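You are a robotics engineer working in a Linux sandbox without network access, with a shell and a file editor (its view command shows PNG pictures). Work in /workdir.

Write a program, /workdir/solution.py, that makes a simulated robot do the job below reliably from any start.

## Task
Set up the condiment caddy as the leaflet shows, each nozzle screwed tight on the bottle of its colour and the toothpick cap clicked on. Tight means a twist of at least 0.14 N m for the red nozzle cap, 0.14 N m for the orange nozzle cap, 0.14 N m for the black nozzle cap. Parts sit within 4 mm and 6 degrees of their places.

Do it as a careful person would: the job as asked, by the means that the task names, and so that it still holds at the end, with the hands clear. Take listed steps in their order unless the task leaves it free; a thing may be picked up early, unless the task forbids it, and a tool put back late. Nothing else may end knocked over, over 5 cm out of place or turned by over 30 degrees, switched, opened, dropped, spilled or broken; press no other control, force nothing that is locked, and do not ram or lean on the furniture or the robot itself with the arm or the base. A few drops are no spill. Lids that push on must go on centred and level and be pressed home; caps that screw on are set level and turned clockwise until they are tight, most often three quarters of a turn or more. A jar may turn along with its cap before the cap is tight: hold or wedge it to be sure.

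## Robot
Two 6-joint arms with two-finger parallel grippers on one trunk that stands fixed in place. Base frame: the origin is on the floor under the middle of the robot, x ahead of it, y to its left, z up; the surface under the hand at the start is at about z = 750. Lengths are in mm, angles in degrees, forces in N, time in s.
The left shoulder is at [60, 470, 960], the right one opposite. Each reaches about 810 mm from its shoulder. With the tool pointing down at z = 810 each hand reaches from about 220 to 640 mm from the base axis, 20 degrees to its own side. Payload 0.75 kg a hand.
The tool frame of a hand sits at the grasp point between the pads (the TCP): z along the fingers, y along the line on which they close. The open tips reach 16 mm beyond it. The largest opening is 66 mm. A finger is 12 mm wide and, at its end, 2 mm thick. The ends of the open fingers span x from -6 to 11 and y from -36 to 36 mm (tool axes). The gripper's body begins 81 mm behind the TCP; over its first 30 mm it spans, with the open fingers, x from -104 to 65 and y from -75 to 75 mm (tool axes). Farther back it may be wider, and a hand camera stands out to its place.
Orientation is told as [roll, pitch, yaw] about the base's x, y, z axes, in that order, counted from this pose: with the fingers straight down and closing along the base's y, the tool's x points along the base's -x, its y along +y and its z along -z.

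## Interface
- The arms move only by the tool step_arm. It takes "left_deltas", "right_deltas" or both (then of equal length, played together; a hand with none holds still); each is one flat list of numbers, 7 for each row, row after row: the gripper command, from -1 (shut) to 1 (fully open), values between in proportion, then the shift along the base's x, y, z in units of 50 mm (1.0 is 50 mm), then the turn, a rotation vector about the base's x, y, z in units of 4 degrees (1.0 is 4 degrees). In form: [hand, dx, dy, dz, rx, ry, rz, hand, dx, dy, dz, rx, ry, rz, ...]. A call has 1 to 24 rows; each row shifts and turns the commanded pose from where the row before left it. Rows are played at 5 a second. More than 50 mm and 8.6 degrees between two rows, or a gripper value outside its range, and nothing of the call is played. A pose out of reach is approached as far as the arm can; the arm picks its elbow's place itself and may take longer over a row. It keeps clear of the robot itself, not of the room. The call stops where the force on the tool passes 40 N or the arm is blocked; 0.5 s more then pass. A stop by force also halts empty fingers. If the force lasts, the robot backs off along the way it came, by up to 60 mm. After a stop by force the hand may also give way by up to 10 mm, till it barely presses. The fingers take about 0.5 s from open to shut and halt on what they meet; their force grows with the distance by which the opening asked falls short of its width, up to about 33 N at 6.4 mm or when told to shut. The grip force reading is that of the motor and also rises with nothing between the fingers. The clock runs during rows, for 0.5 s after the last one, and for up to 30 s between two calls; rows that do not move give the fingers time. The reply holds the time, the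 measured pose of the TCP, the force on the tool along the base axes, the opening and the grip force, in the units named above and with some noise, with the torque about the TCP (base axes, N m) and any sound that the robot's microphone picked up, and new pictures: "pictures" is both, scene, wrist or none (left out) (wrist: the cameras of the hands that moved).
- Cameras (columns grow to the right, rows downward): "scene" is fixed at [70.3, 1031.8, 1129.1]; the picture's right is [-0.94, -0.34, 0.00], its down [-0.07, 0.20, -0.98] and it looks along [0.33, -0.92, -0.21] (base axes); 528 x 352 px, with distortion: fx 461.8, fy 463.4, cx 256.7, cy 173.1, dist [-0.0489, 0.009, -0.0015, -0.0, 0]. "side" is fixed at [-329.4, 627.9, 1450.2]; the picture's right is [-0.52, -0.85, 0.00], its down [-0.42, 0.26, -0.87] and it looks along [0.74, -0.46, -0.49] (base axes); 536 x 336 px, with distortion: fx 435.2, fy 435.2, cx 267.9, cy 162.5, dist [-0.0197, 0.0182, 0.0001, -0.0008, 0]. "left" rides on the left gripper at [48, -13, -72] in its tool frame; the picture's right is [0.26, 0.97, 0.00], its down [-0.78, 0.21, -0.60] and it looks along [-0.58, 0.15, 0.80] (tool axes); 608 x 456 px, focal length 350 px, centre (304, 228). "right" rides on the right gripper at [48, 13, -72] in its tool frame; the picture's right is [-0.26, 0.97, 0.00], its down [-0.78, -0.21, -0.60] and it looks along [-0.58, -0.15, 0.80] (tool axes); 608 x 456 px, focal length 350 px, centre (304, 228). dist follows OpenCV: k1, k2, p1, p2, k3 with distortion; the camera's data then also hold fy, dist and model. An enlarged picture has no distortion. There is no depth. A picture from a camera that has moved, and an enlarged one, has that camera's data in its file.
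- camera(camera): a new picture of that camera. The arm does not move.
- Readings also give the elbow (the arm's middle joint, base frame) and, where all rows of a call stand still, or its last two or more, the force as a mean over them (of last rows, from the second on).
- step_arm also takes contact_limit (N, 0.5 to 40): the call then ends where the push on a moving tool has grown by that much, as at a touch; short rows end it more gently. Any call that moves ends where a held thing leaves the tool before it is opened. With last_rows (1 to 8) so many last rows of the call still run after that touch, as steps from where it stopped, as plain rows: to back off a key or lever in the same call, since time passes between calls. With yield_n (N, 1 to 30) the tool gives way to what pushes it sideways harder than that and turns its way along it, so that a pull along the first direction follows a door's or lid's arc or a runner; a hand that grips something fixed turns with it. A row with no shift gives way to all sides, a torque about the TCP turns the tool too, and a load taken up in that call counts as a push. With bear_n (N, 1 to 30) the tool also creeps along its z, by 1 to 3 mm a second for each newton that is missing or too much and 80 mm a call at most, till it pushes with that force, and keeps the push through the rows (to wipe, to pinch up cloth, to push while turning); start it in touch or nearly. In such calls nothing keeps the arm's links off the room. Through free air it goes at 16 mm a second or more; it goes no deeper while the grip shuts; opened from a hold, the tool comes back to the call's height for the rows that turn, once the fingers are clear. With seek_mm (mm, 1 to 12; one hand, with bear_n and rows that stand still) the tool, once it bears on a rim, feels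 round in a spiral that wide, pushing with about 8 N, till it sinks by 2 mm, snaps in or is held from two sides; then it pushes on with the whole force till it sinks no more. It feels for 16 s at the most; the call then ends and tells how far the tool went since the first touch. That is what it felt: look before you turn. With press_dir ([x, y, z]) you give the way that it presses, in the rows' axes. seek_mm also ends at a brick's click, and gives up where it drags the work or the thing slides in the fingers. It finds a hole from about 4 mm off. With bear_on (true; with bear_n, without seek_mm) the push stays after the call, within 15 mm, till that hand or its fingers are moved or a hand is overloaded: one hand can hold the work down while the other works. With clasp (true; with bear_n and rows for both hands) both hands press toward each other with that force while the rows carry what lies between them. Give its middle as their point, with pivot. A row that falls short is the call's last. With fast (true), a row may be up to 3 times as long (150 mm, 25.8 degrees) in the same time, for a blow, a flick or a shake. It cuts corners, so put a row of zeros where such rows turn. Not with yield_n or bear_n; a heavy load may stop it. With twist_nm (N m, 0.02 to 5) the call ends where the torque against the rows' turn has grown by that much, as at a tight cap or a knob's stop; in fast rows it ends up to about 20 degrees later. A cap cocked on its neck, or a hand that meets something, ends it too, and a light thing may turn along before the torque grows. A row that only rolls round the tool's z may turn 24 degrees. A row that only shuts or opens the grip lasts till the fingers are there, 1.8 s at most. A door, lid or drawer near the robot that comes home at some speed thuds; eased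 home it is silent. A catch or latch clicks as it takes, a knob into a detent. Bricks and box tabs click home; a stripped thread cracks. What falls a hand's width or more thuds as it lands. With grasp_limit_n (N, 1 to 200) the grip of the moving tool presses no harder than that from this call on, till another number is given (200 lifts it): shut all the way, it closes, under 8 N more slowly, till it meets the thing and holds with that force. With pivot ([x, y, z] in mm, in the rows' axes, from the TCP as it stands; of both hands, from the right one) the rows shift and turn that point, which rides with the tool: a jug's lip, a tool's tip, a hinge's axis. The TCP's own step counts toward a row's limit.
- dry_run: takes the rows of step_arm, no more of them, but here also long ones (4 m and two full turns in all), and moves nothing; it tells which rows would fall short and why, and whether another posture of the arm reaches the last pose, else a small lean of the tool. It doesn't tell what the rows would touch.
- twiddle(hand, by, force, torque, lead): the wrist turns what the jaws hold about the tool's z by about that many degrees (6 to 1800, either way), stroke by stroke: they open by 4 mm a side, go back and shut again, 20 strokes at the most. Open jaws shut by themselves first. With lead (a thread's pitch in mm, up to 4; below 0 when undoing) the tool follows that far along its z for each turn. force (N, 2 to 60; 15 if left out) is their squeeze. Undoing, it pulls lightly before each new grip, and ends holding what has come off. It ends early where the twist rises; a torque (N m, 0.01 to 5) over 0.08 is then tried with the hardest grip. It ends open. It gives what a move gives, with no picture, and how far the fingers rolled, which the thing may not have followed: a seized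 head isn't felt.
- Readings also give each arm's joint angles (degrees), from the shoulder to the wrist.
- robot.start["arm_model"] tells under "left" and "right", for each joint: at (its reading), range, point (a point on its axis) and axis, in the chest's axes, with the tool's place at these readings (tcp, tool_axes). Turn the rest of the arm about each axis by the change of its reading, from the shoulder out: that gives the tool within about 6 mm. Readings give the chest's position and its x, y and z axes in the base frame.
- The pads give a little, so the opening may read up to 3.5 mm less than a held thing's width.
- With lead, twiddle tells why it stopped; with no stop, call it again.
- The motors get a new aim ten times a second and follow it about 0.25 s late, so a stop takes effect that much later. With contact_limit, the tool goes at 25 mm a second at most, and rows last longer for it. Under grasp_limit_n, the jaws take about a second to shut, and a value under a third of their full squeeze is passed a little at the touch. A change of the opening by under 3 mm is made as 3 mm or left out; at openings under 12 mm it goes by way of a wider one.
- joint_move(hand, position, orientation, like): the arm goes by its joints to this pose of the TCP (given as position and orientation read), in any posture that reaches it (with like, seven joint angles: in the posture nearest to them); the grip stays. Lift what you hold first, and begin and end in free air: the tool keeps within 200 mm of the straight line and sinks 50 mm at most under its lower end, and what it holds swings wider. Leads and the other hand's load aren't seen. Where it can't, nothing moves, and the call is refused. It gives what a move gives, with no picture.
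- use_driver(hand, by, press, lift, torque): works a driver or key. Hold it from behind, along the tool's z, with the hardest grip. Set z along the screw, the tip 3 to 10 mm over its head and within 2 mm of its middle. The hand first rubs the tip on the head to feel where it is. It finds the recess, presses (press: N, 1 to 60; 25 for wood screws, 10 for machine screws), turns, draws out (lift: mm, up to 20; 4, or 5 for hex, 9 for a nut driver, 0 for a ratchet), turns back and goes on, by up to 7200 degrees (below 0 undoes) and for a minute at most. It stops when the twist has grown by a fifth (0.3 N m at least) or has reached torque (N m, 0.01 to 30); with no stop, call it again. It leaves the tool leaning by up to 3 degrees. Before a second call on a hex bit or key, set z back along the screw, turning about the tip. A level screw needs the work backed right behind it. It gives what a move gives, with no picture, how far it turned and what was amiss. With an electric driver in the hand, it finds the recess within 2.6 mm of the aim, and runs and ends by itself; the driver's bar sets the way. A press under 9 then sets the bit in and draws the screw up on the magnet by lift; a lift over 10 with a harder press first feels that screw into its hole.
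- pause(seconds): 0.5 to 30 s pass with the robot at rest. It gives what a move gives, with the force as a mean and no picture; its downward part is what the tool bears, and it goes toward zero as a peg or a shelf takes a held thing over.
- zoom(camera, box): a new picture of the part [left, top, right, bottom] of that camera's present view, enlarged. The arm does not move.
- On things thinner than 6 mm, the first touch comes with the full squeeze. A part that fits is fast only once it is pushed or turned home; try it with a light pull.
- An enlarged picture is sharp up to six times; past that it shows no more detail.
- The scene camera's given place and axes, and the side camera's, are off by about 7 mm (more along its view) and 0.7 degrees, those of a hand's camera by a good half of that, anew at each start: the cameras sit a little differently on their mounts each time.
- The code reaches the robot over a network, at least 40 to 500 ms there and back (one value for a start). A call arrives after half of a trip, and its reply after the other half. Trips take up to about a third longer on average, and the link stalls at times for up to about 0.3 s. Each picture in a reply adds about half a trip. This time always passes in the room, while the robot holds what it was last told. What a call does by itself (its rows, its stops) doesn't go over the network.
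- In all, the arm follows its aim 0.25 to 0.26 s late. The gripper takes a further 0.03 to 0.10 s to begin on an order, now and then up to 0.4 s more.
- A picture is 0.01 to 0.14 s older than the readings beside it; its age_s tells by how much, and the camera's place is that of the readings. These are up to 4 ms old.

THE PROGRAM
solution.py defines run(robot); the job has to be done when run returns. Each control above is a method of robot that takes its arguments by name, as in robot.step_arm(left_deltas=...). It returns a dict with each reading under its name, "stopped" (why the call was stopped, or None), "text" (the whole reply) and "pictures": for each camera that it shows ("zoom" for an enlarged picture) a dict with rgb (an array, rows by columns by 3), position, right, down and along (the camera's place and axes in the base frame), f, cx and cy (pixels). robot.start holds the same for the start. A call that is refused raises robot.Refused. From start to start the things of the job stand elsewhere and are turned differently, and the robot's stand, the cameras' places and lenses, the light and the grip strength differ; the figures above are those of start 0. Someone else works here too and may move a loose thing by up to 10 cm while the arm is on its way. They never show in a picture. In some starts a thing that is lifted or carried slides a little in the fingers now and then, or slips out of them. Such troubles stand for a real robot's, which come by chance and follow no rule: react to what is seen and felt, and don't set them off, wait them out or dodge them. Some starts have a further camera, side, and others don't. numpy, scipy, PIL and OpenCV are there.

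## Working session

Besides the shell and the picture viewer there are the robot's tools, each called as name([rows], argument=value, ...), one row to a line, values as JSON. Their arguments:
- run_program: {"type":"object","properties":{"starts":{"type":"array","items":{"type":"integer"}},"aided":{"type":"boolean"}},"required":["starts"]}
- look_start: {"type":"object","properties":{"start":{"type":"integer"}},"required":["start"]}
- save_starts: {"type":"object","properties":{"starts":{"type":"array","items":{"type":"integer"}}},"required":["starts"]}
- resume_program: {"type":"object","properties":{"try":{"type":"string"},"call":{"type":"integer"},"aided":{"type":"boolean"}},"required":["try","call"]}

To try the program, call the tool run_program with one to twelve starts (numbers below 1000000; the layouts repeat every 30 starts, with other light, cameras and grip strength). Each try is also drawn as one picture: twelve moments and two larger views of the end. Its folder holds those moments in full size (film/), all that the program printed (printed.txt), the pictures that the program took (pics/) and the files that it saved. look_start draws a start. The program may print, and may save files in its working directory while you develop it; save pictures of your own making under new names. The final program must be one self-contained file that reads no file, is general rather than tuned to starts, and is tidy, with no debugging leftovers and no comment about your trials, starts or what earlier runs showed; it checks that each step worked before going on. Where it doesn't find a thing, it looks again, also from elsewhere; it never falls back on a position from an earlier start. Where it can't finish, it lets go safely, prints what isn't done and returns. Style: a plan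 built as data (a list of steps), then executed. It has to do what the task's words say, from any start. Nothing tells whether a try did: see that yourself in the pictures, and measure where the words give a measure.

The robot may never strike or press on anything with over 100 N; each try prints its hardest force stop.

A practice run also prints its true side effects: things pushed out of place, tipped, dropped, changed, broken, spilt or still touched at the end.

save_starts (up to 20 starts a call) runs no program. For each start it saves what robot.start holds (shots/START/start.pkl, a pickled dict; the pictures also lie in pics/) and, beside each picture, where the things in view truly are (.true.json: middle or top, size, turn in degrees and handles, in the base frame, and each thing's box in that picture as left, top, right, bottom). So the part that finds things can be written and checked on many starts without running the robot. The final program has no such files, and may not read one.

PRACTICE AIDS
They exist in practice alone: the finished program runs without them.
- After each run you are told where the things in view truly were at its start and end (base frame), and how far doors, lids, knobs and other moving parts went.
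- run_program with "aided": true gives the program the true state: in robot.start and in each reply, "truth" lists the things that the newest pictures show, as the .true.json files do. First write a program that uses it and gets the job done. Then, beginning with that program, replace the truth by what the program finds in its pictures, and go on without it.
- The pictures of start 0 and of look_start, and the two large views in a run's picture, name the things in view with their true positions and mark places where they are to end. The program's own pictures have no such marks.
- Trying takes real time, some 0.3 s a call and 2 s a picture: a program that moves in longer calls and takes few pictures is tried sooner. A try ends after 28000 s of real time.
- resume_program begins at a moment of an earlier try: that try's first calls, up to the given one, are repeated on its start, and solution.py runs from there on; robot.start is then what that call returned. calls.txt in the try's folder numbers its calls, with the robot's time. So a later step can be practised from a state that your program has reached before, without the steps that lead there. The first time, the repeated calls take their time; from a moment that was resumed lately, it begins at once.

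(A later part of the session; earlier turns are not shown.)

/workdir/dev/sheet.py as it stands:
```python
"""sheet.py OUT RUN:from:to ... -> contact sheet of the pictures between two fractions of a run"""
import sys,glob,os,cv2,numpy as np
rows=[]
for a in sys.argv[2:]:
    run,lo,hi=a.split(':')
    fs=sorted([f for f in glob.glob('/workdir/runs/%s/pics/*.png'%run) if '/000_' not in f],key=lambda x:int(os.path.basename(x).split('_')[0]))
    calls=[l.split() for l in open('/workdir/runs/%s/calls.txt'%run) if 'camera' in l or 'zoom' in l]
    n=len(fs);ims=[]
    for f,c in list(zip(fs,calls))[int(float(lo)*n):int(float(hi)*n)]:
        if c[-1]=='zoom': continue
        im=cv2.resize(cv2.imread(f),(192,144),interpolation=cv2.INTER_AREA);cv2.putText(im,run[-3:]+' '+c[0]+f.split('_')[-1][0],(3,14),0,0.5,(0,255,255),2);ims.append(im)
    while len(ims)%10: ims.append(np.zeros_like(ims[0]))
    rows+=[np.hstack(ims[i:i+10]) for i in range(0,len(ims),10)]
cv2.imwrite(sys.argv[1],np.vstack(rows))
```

View /workdir/dev/t1.png

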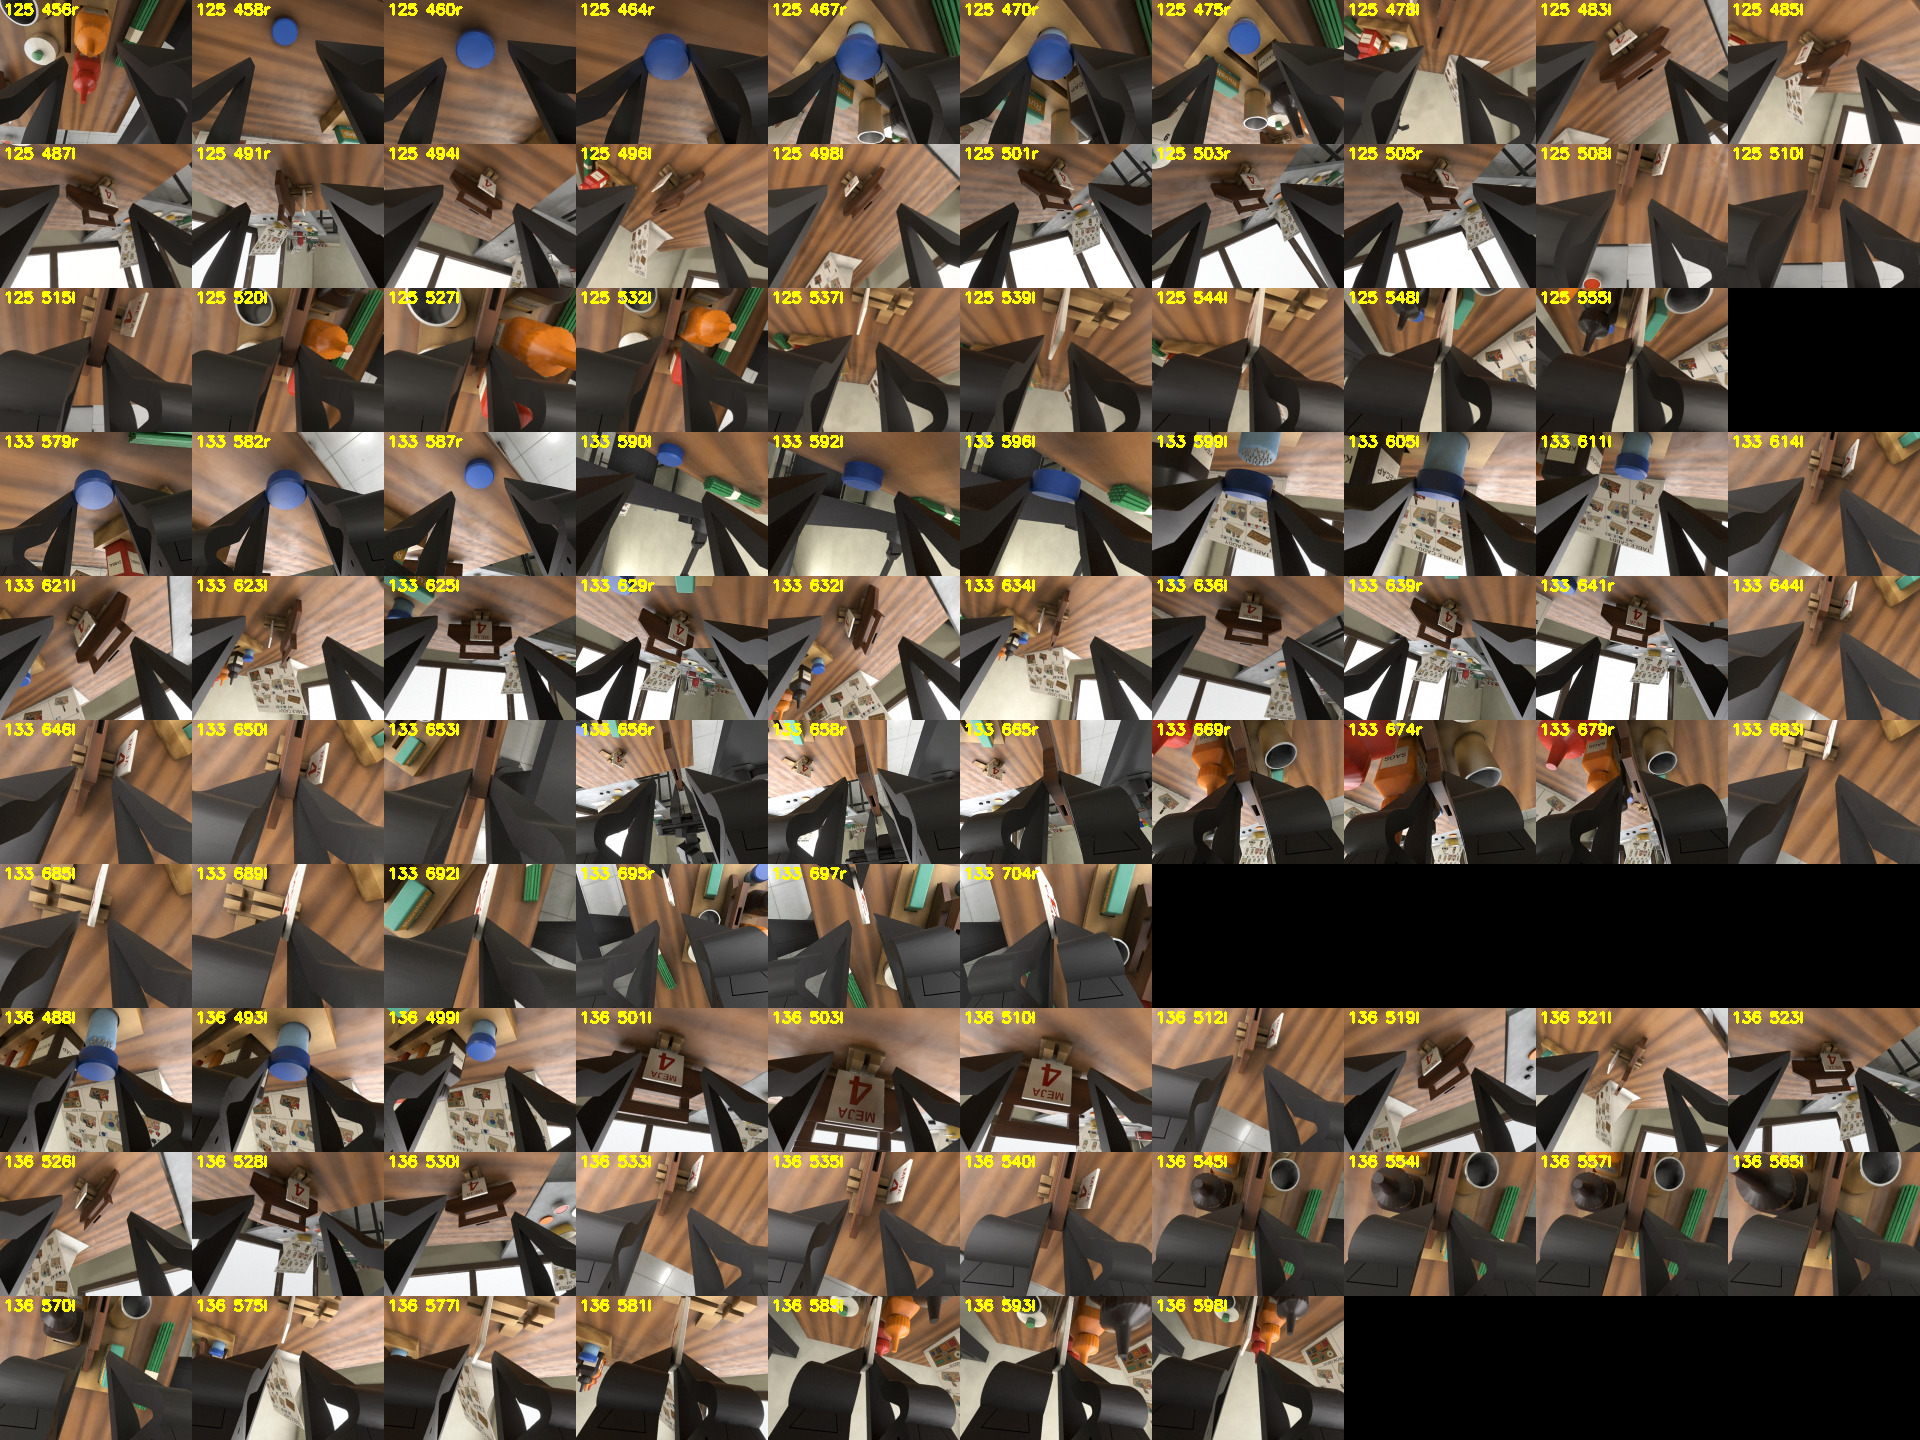

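View /workdir/dev/t2.png

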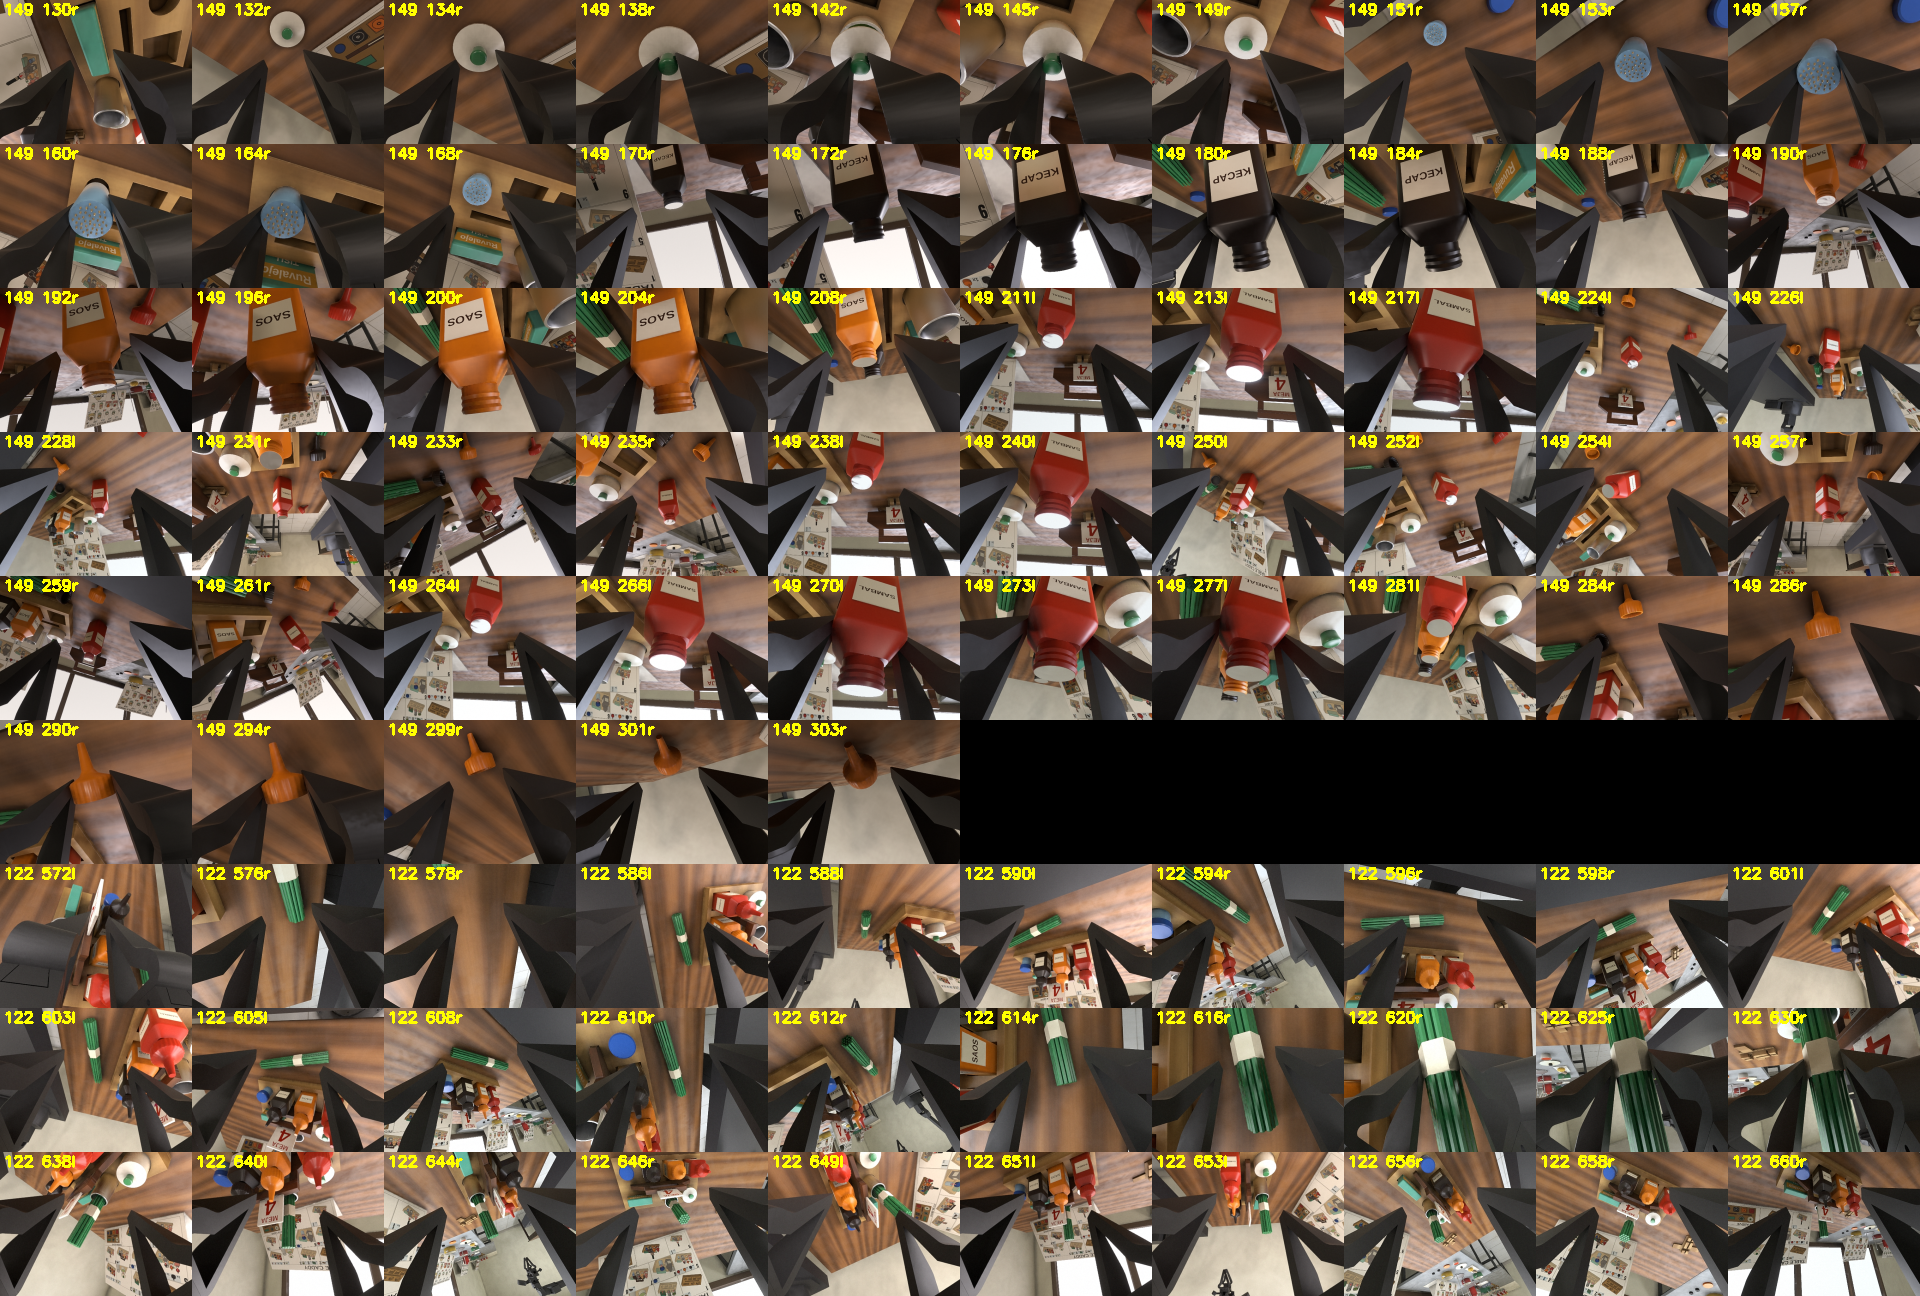

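```bash
cd /workdir/dev && python sheet.py t1.png 043_start123:0.14:0.32 043_start128:0.24:0.42 043_start131:0.66:0.85; python sheet.py t2.png 043_start130:0.3:0.52 043_start120:0.42:0.78
```

```text
(no output)
```

View /workdir/dev/t1.png

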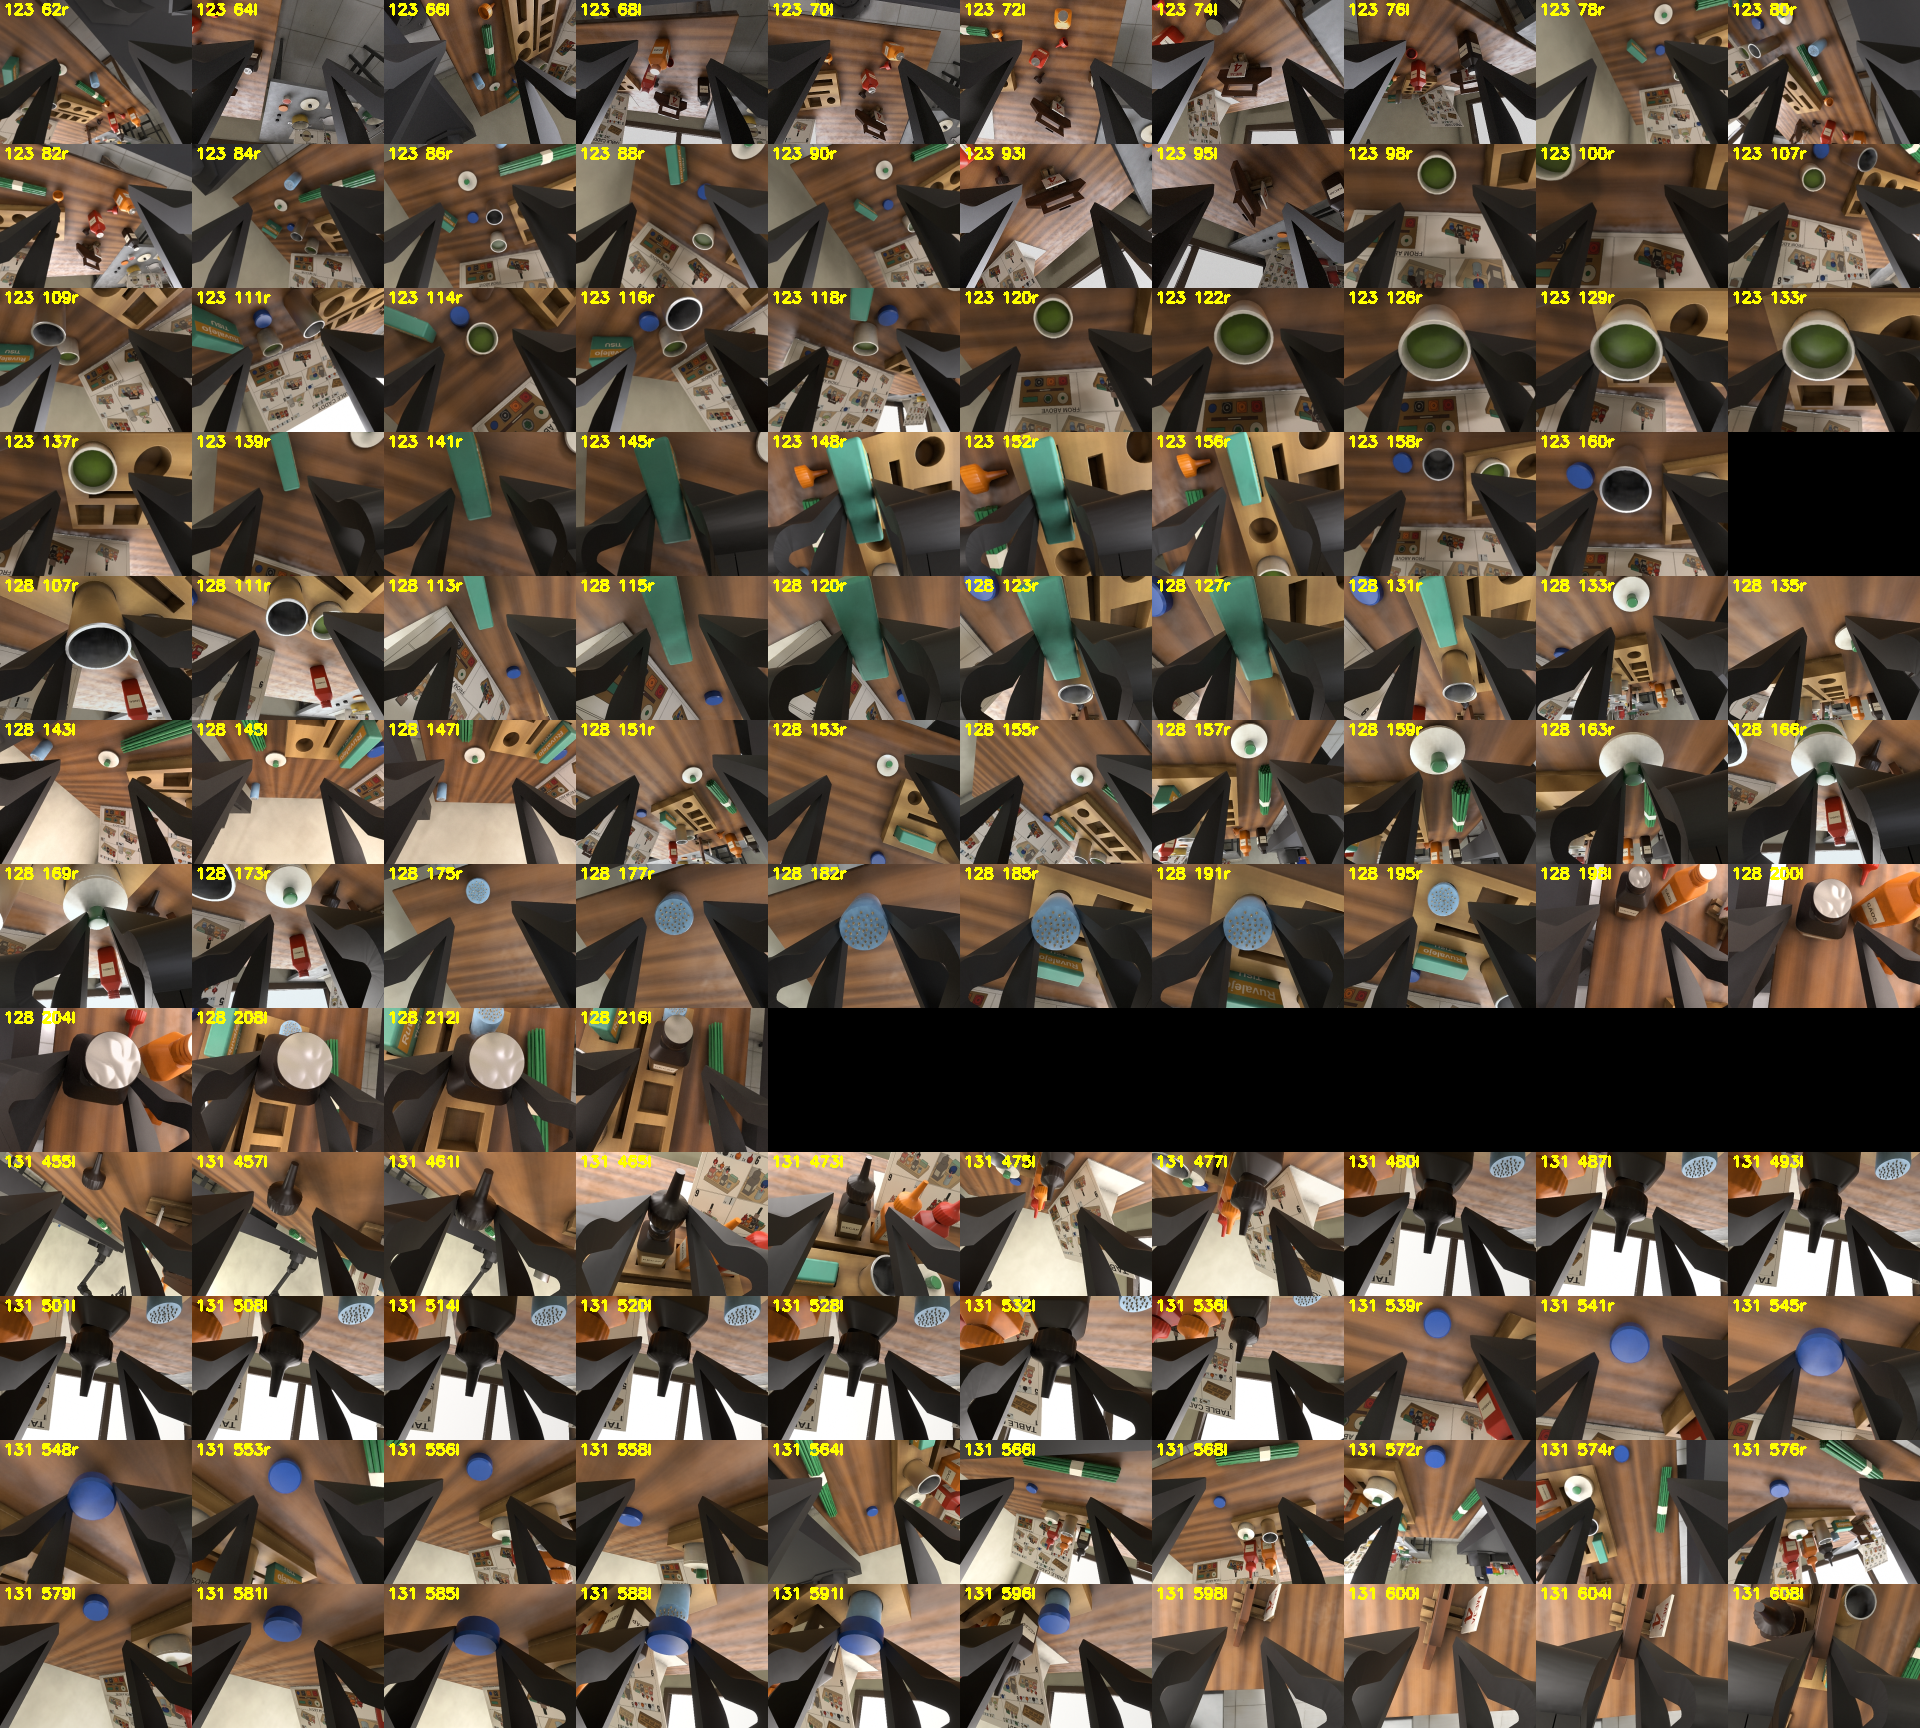

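View /workdir/dev/t2.png

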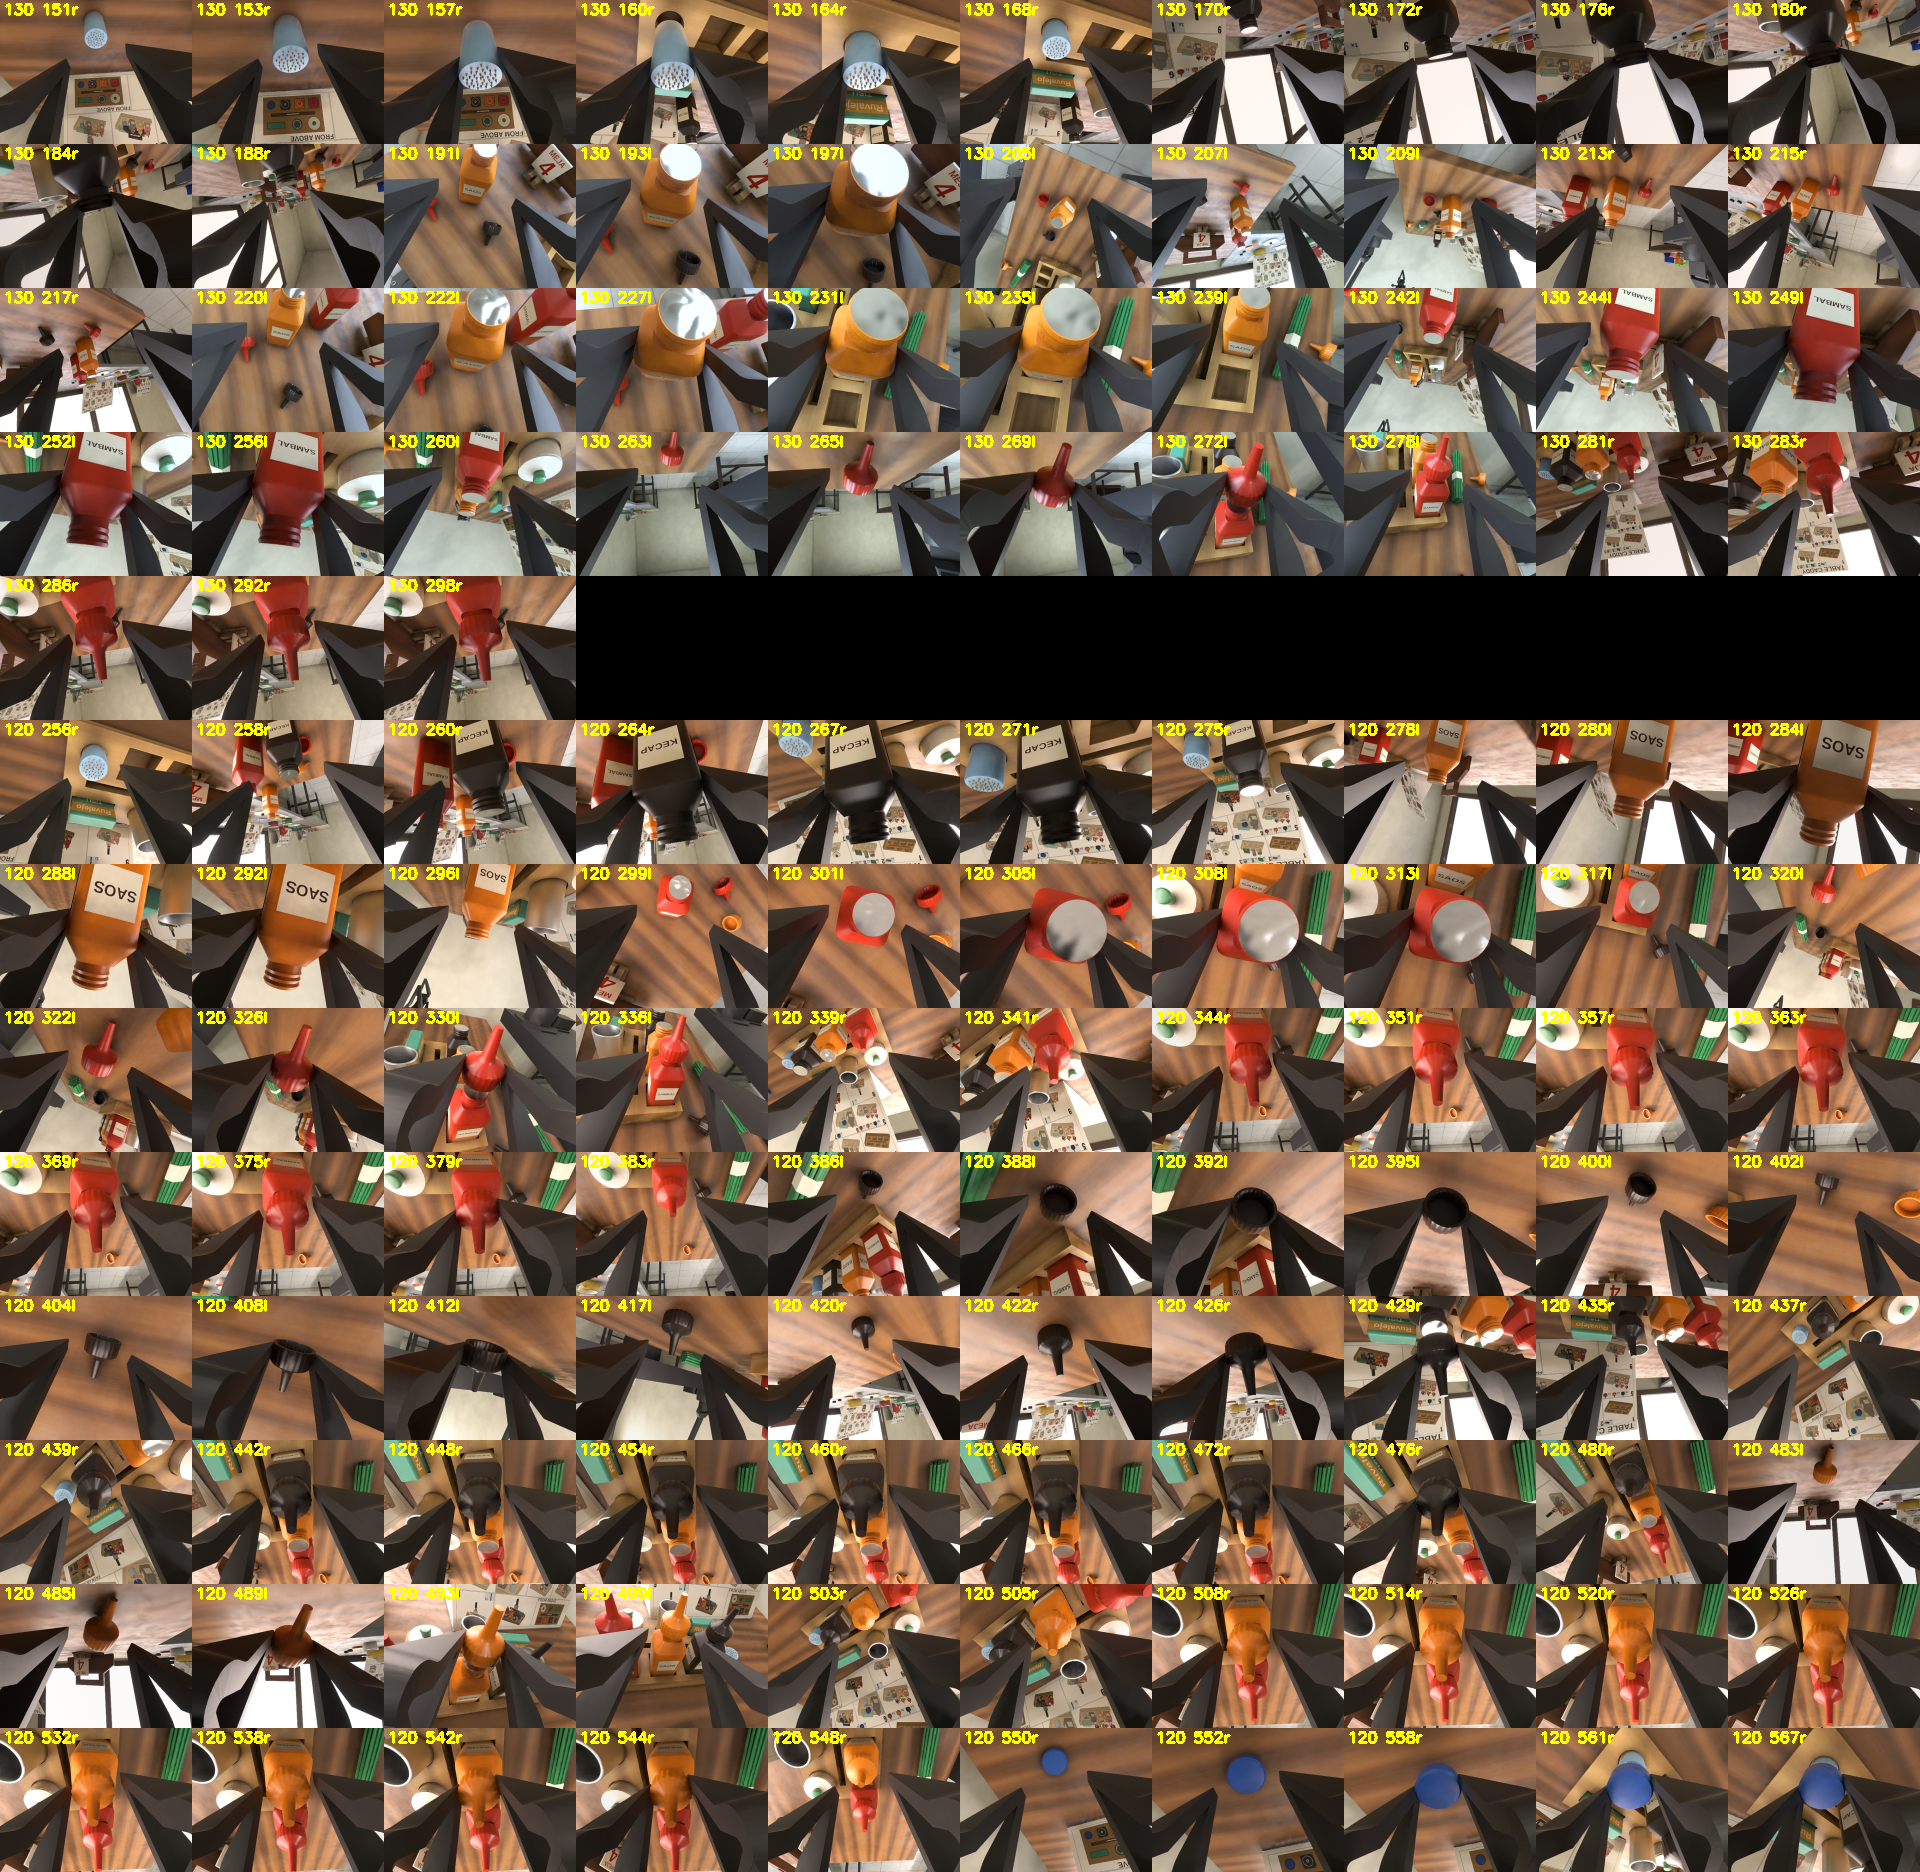

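```bash
cd /workdir/dev && python sheet.py t1.png 043_start120:0.12:0.32; cd .. && sed -n 1,32p solution.py; grep -n "#" solution.py | grep -v -- "-----" | sed 's/.*# //' | cut -c1-110 | head -80; grep -n -i -w -E "layout|layouts|runs?|tried|trials?|starts|earlier|sim|hack|tuned" solution.py | cut -c1-150; grep -n "print(" solution.py; python -m pyflakes solution.py 2>&1 | head
```

```text
"""Sets up the condiment caddy with two arms, guided by the hand cameras.

Lengths are in mm and angles in radians; a pose is a 4 x 4 matrix in the base frame.
"""
import contextlib
import copy
import functools
import itertools
import re
from dataclasses import dataclass, field

import cv2
import numpy as np
from scipy.ndimage import gaussian_filter
from scipy.optimize import least_squares
from scipy.spatial import ConvexHull
from scipy.spatial.distance import cdist
from scipy.spatial.transform import Rotation

DEG = np.pi / 180
TABLE = 750.0
UP = np.array([0.0, 0.0, 1.0])
RANDOM = np.random.default_rng(0)


class Trouble(Exception):
    """A step did not go as it should."""


class Lost(Trouble):
    """A thing has to be looked for again."""

from shoulder to wrist
x of the tool, clear of the robot's own body
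N mm per radian
N at elbow, wrist and tool; N mm along its x and y
x of the pads' middle and z of their tips, in the tool's axes
z, x from, x to, y from, y to: in the tool's axes, when shut
in shade, in bright light, and how closely the hue keeps to that
from a shoulder, of anything that a hand could still touch
from afar, the card is easily mistaken for something white behind it
a thing that is held at more than this angle to its axis cannot be stood up
how much wider than a thing the fingers may open
flat on the table: the fingertips feel for that
what was in its seat before gets the benefit of the doubt
mm for each turn, and degrees until a nozzle is down
N: fingers that grip no harder slip on a tight nozzle before its thread suffers
N m
how far a bottle can turn in its pocket
the leaflet's steps; the things of one step may come in any order
699:        """From 0 to 1: how clearly a thin bright line runs by each pixel."""
762:    """Offsets and strengths of the clearest edges that run beside each point of a contour."""
1271:        """A clear way to joint angles, over the table: direct, or by postures tried at random."""
1349:        but not once it has run past its place by more than there is room.
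2017:    best, obstacles, tried = (np.inf, None), rig.obstacles(but=[thing]), 0
2022:        if cost + 1 >= best[0] or tried > 60:
2030:                tried += 1
2156:    """The best next move for a thing; awkward grasps are tried only if plain ones fail."""
2185:def hemmed_in(rig, thing, earlier):
2189:    kept = {other: other.pose for other in earlier if other.grips and other.base.pose is not None}
2292:            found = max(found, *slid, key=lambda tried: tried.support + 0.15 * slot_contrast(views, tried.pose)
2293:                        + 0.06 * (tried is found))
2335:        best = max(tries, key=lambda tried: tried.support * min(tried.amount, 20 + found.amount / 3))
2949:def run(robot):
2893:            print(f"Trouble: {latest}.")
2967:    print("\n".join(undone) or "The caddy is set up.")
python3.13: No module named pyflakes
```

View /workdir/dev/t1.png

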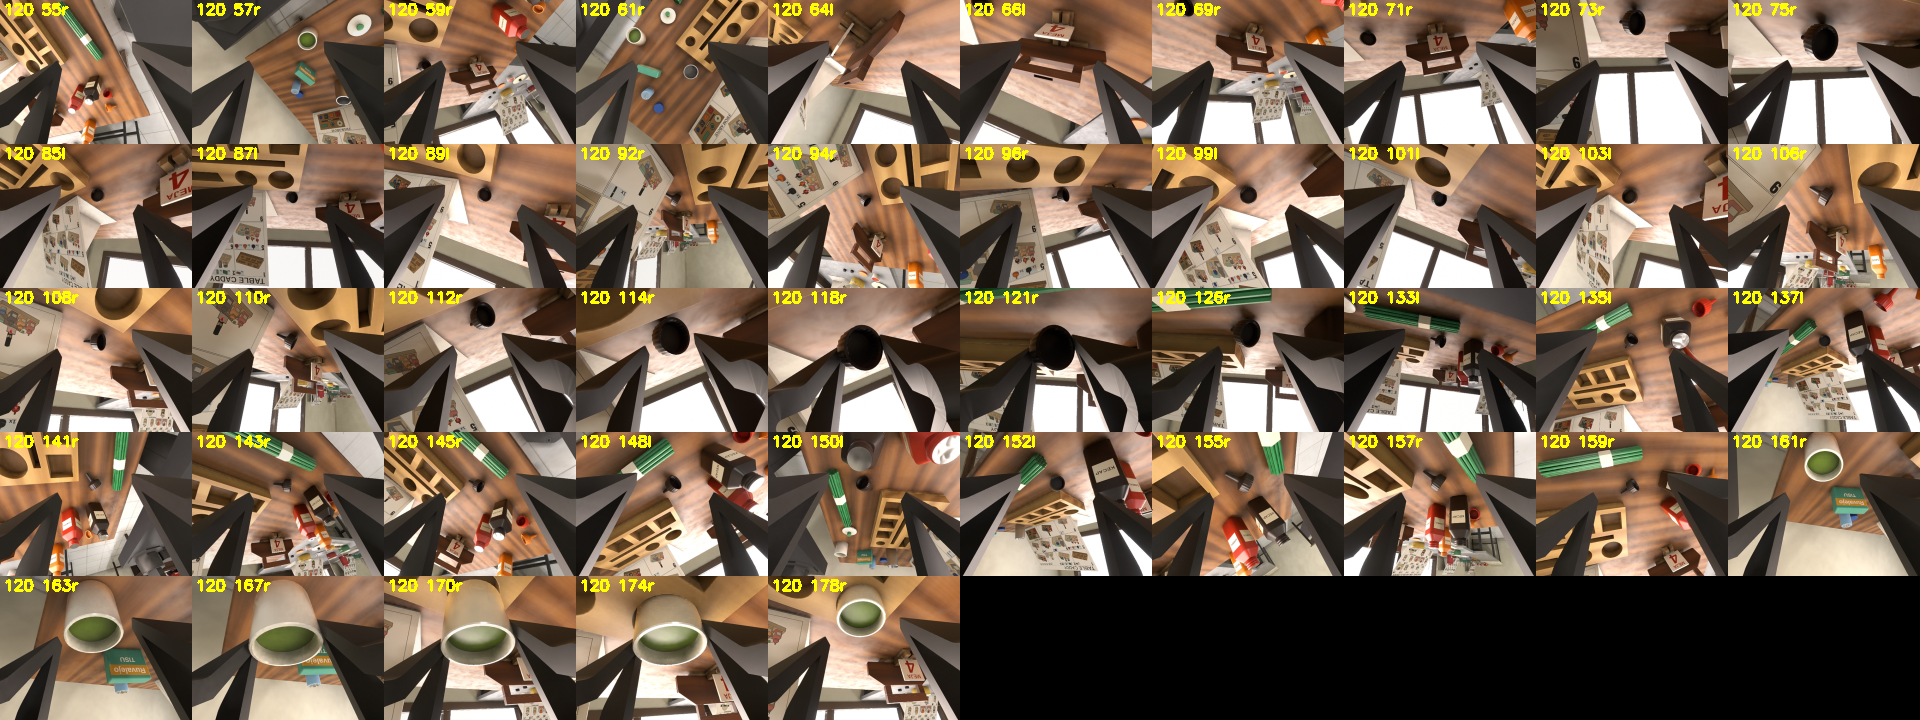

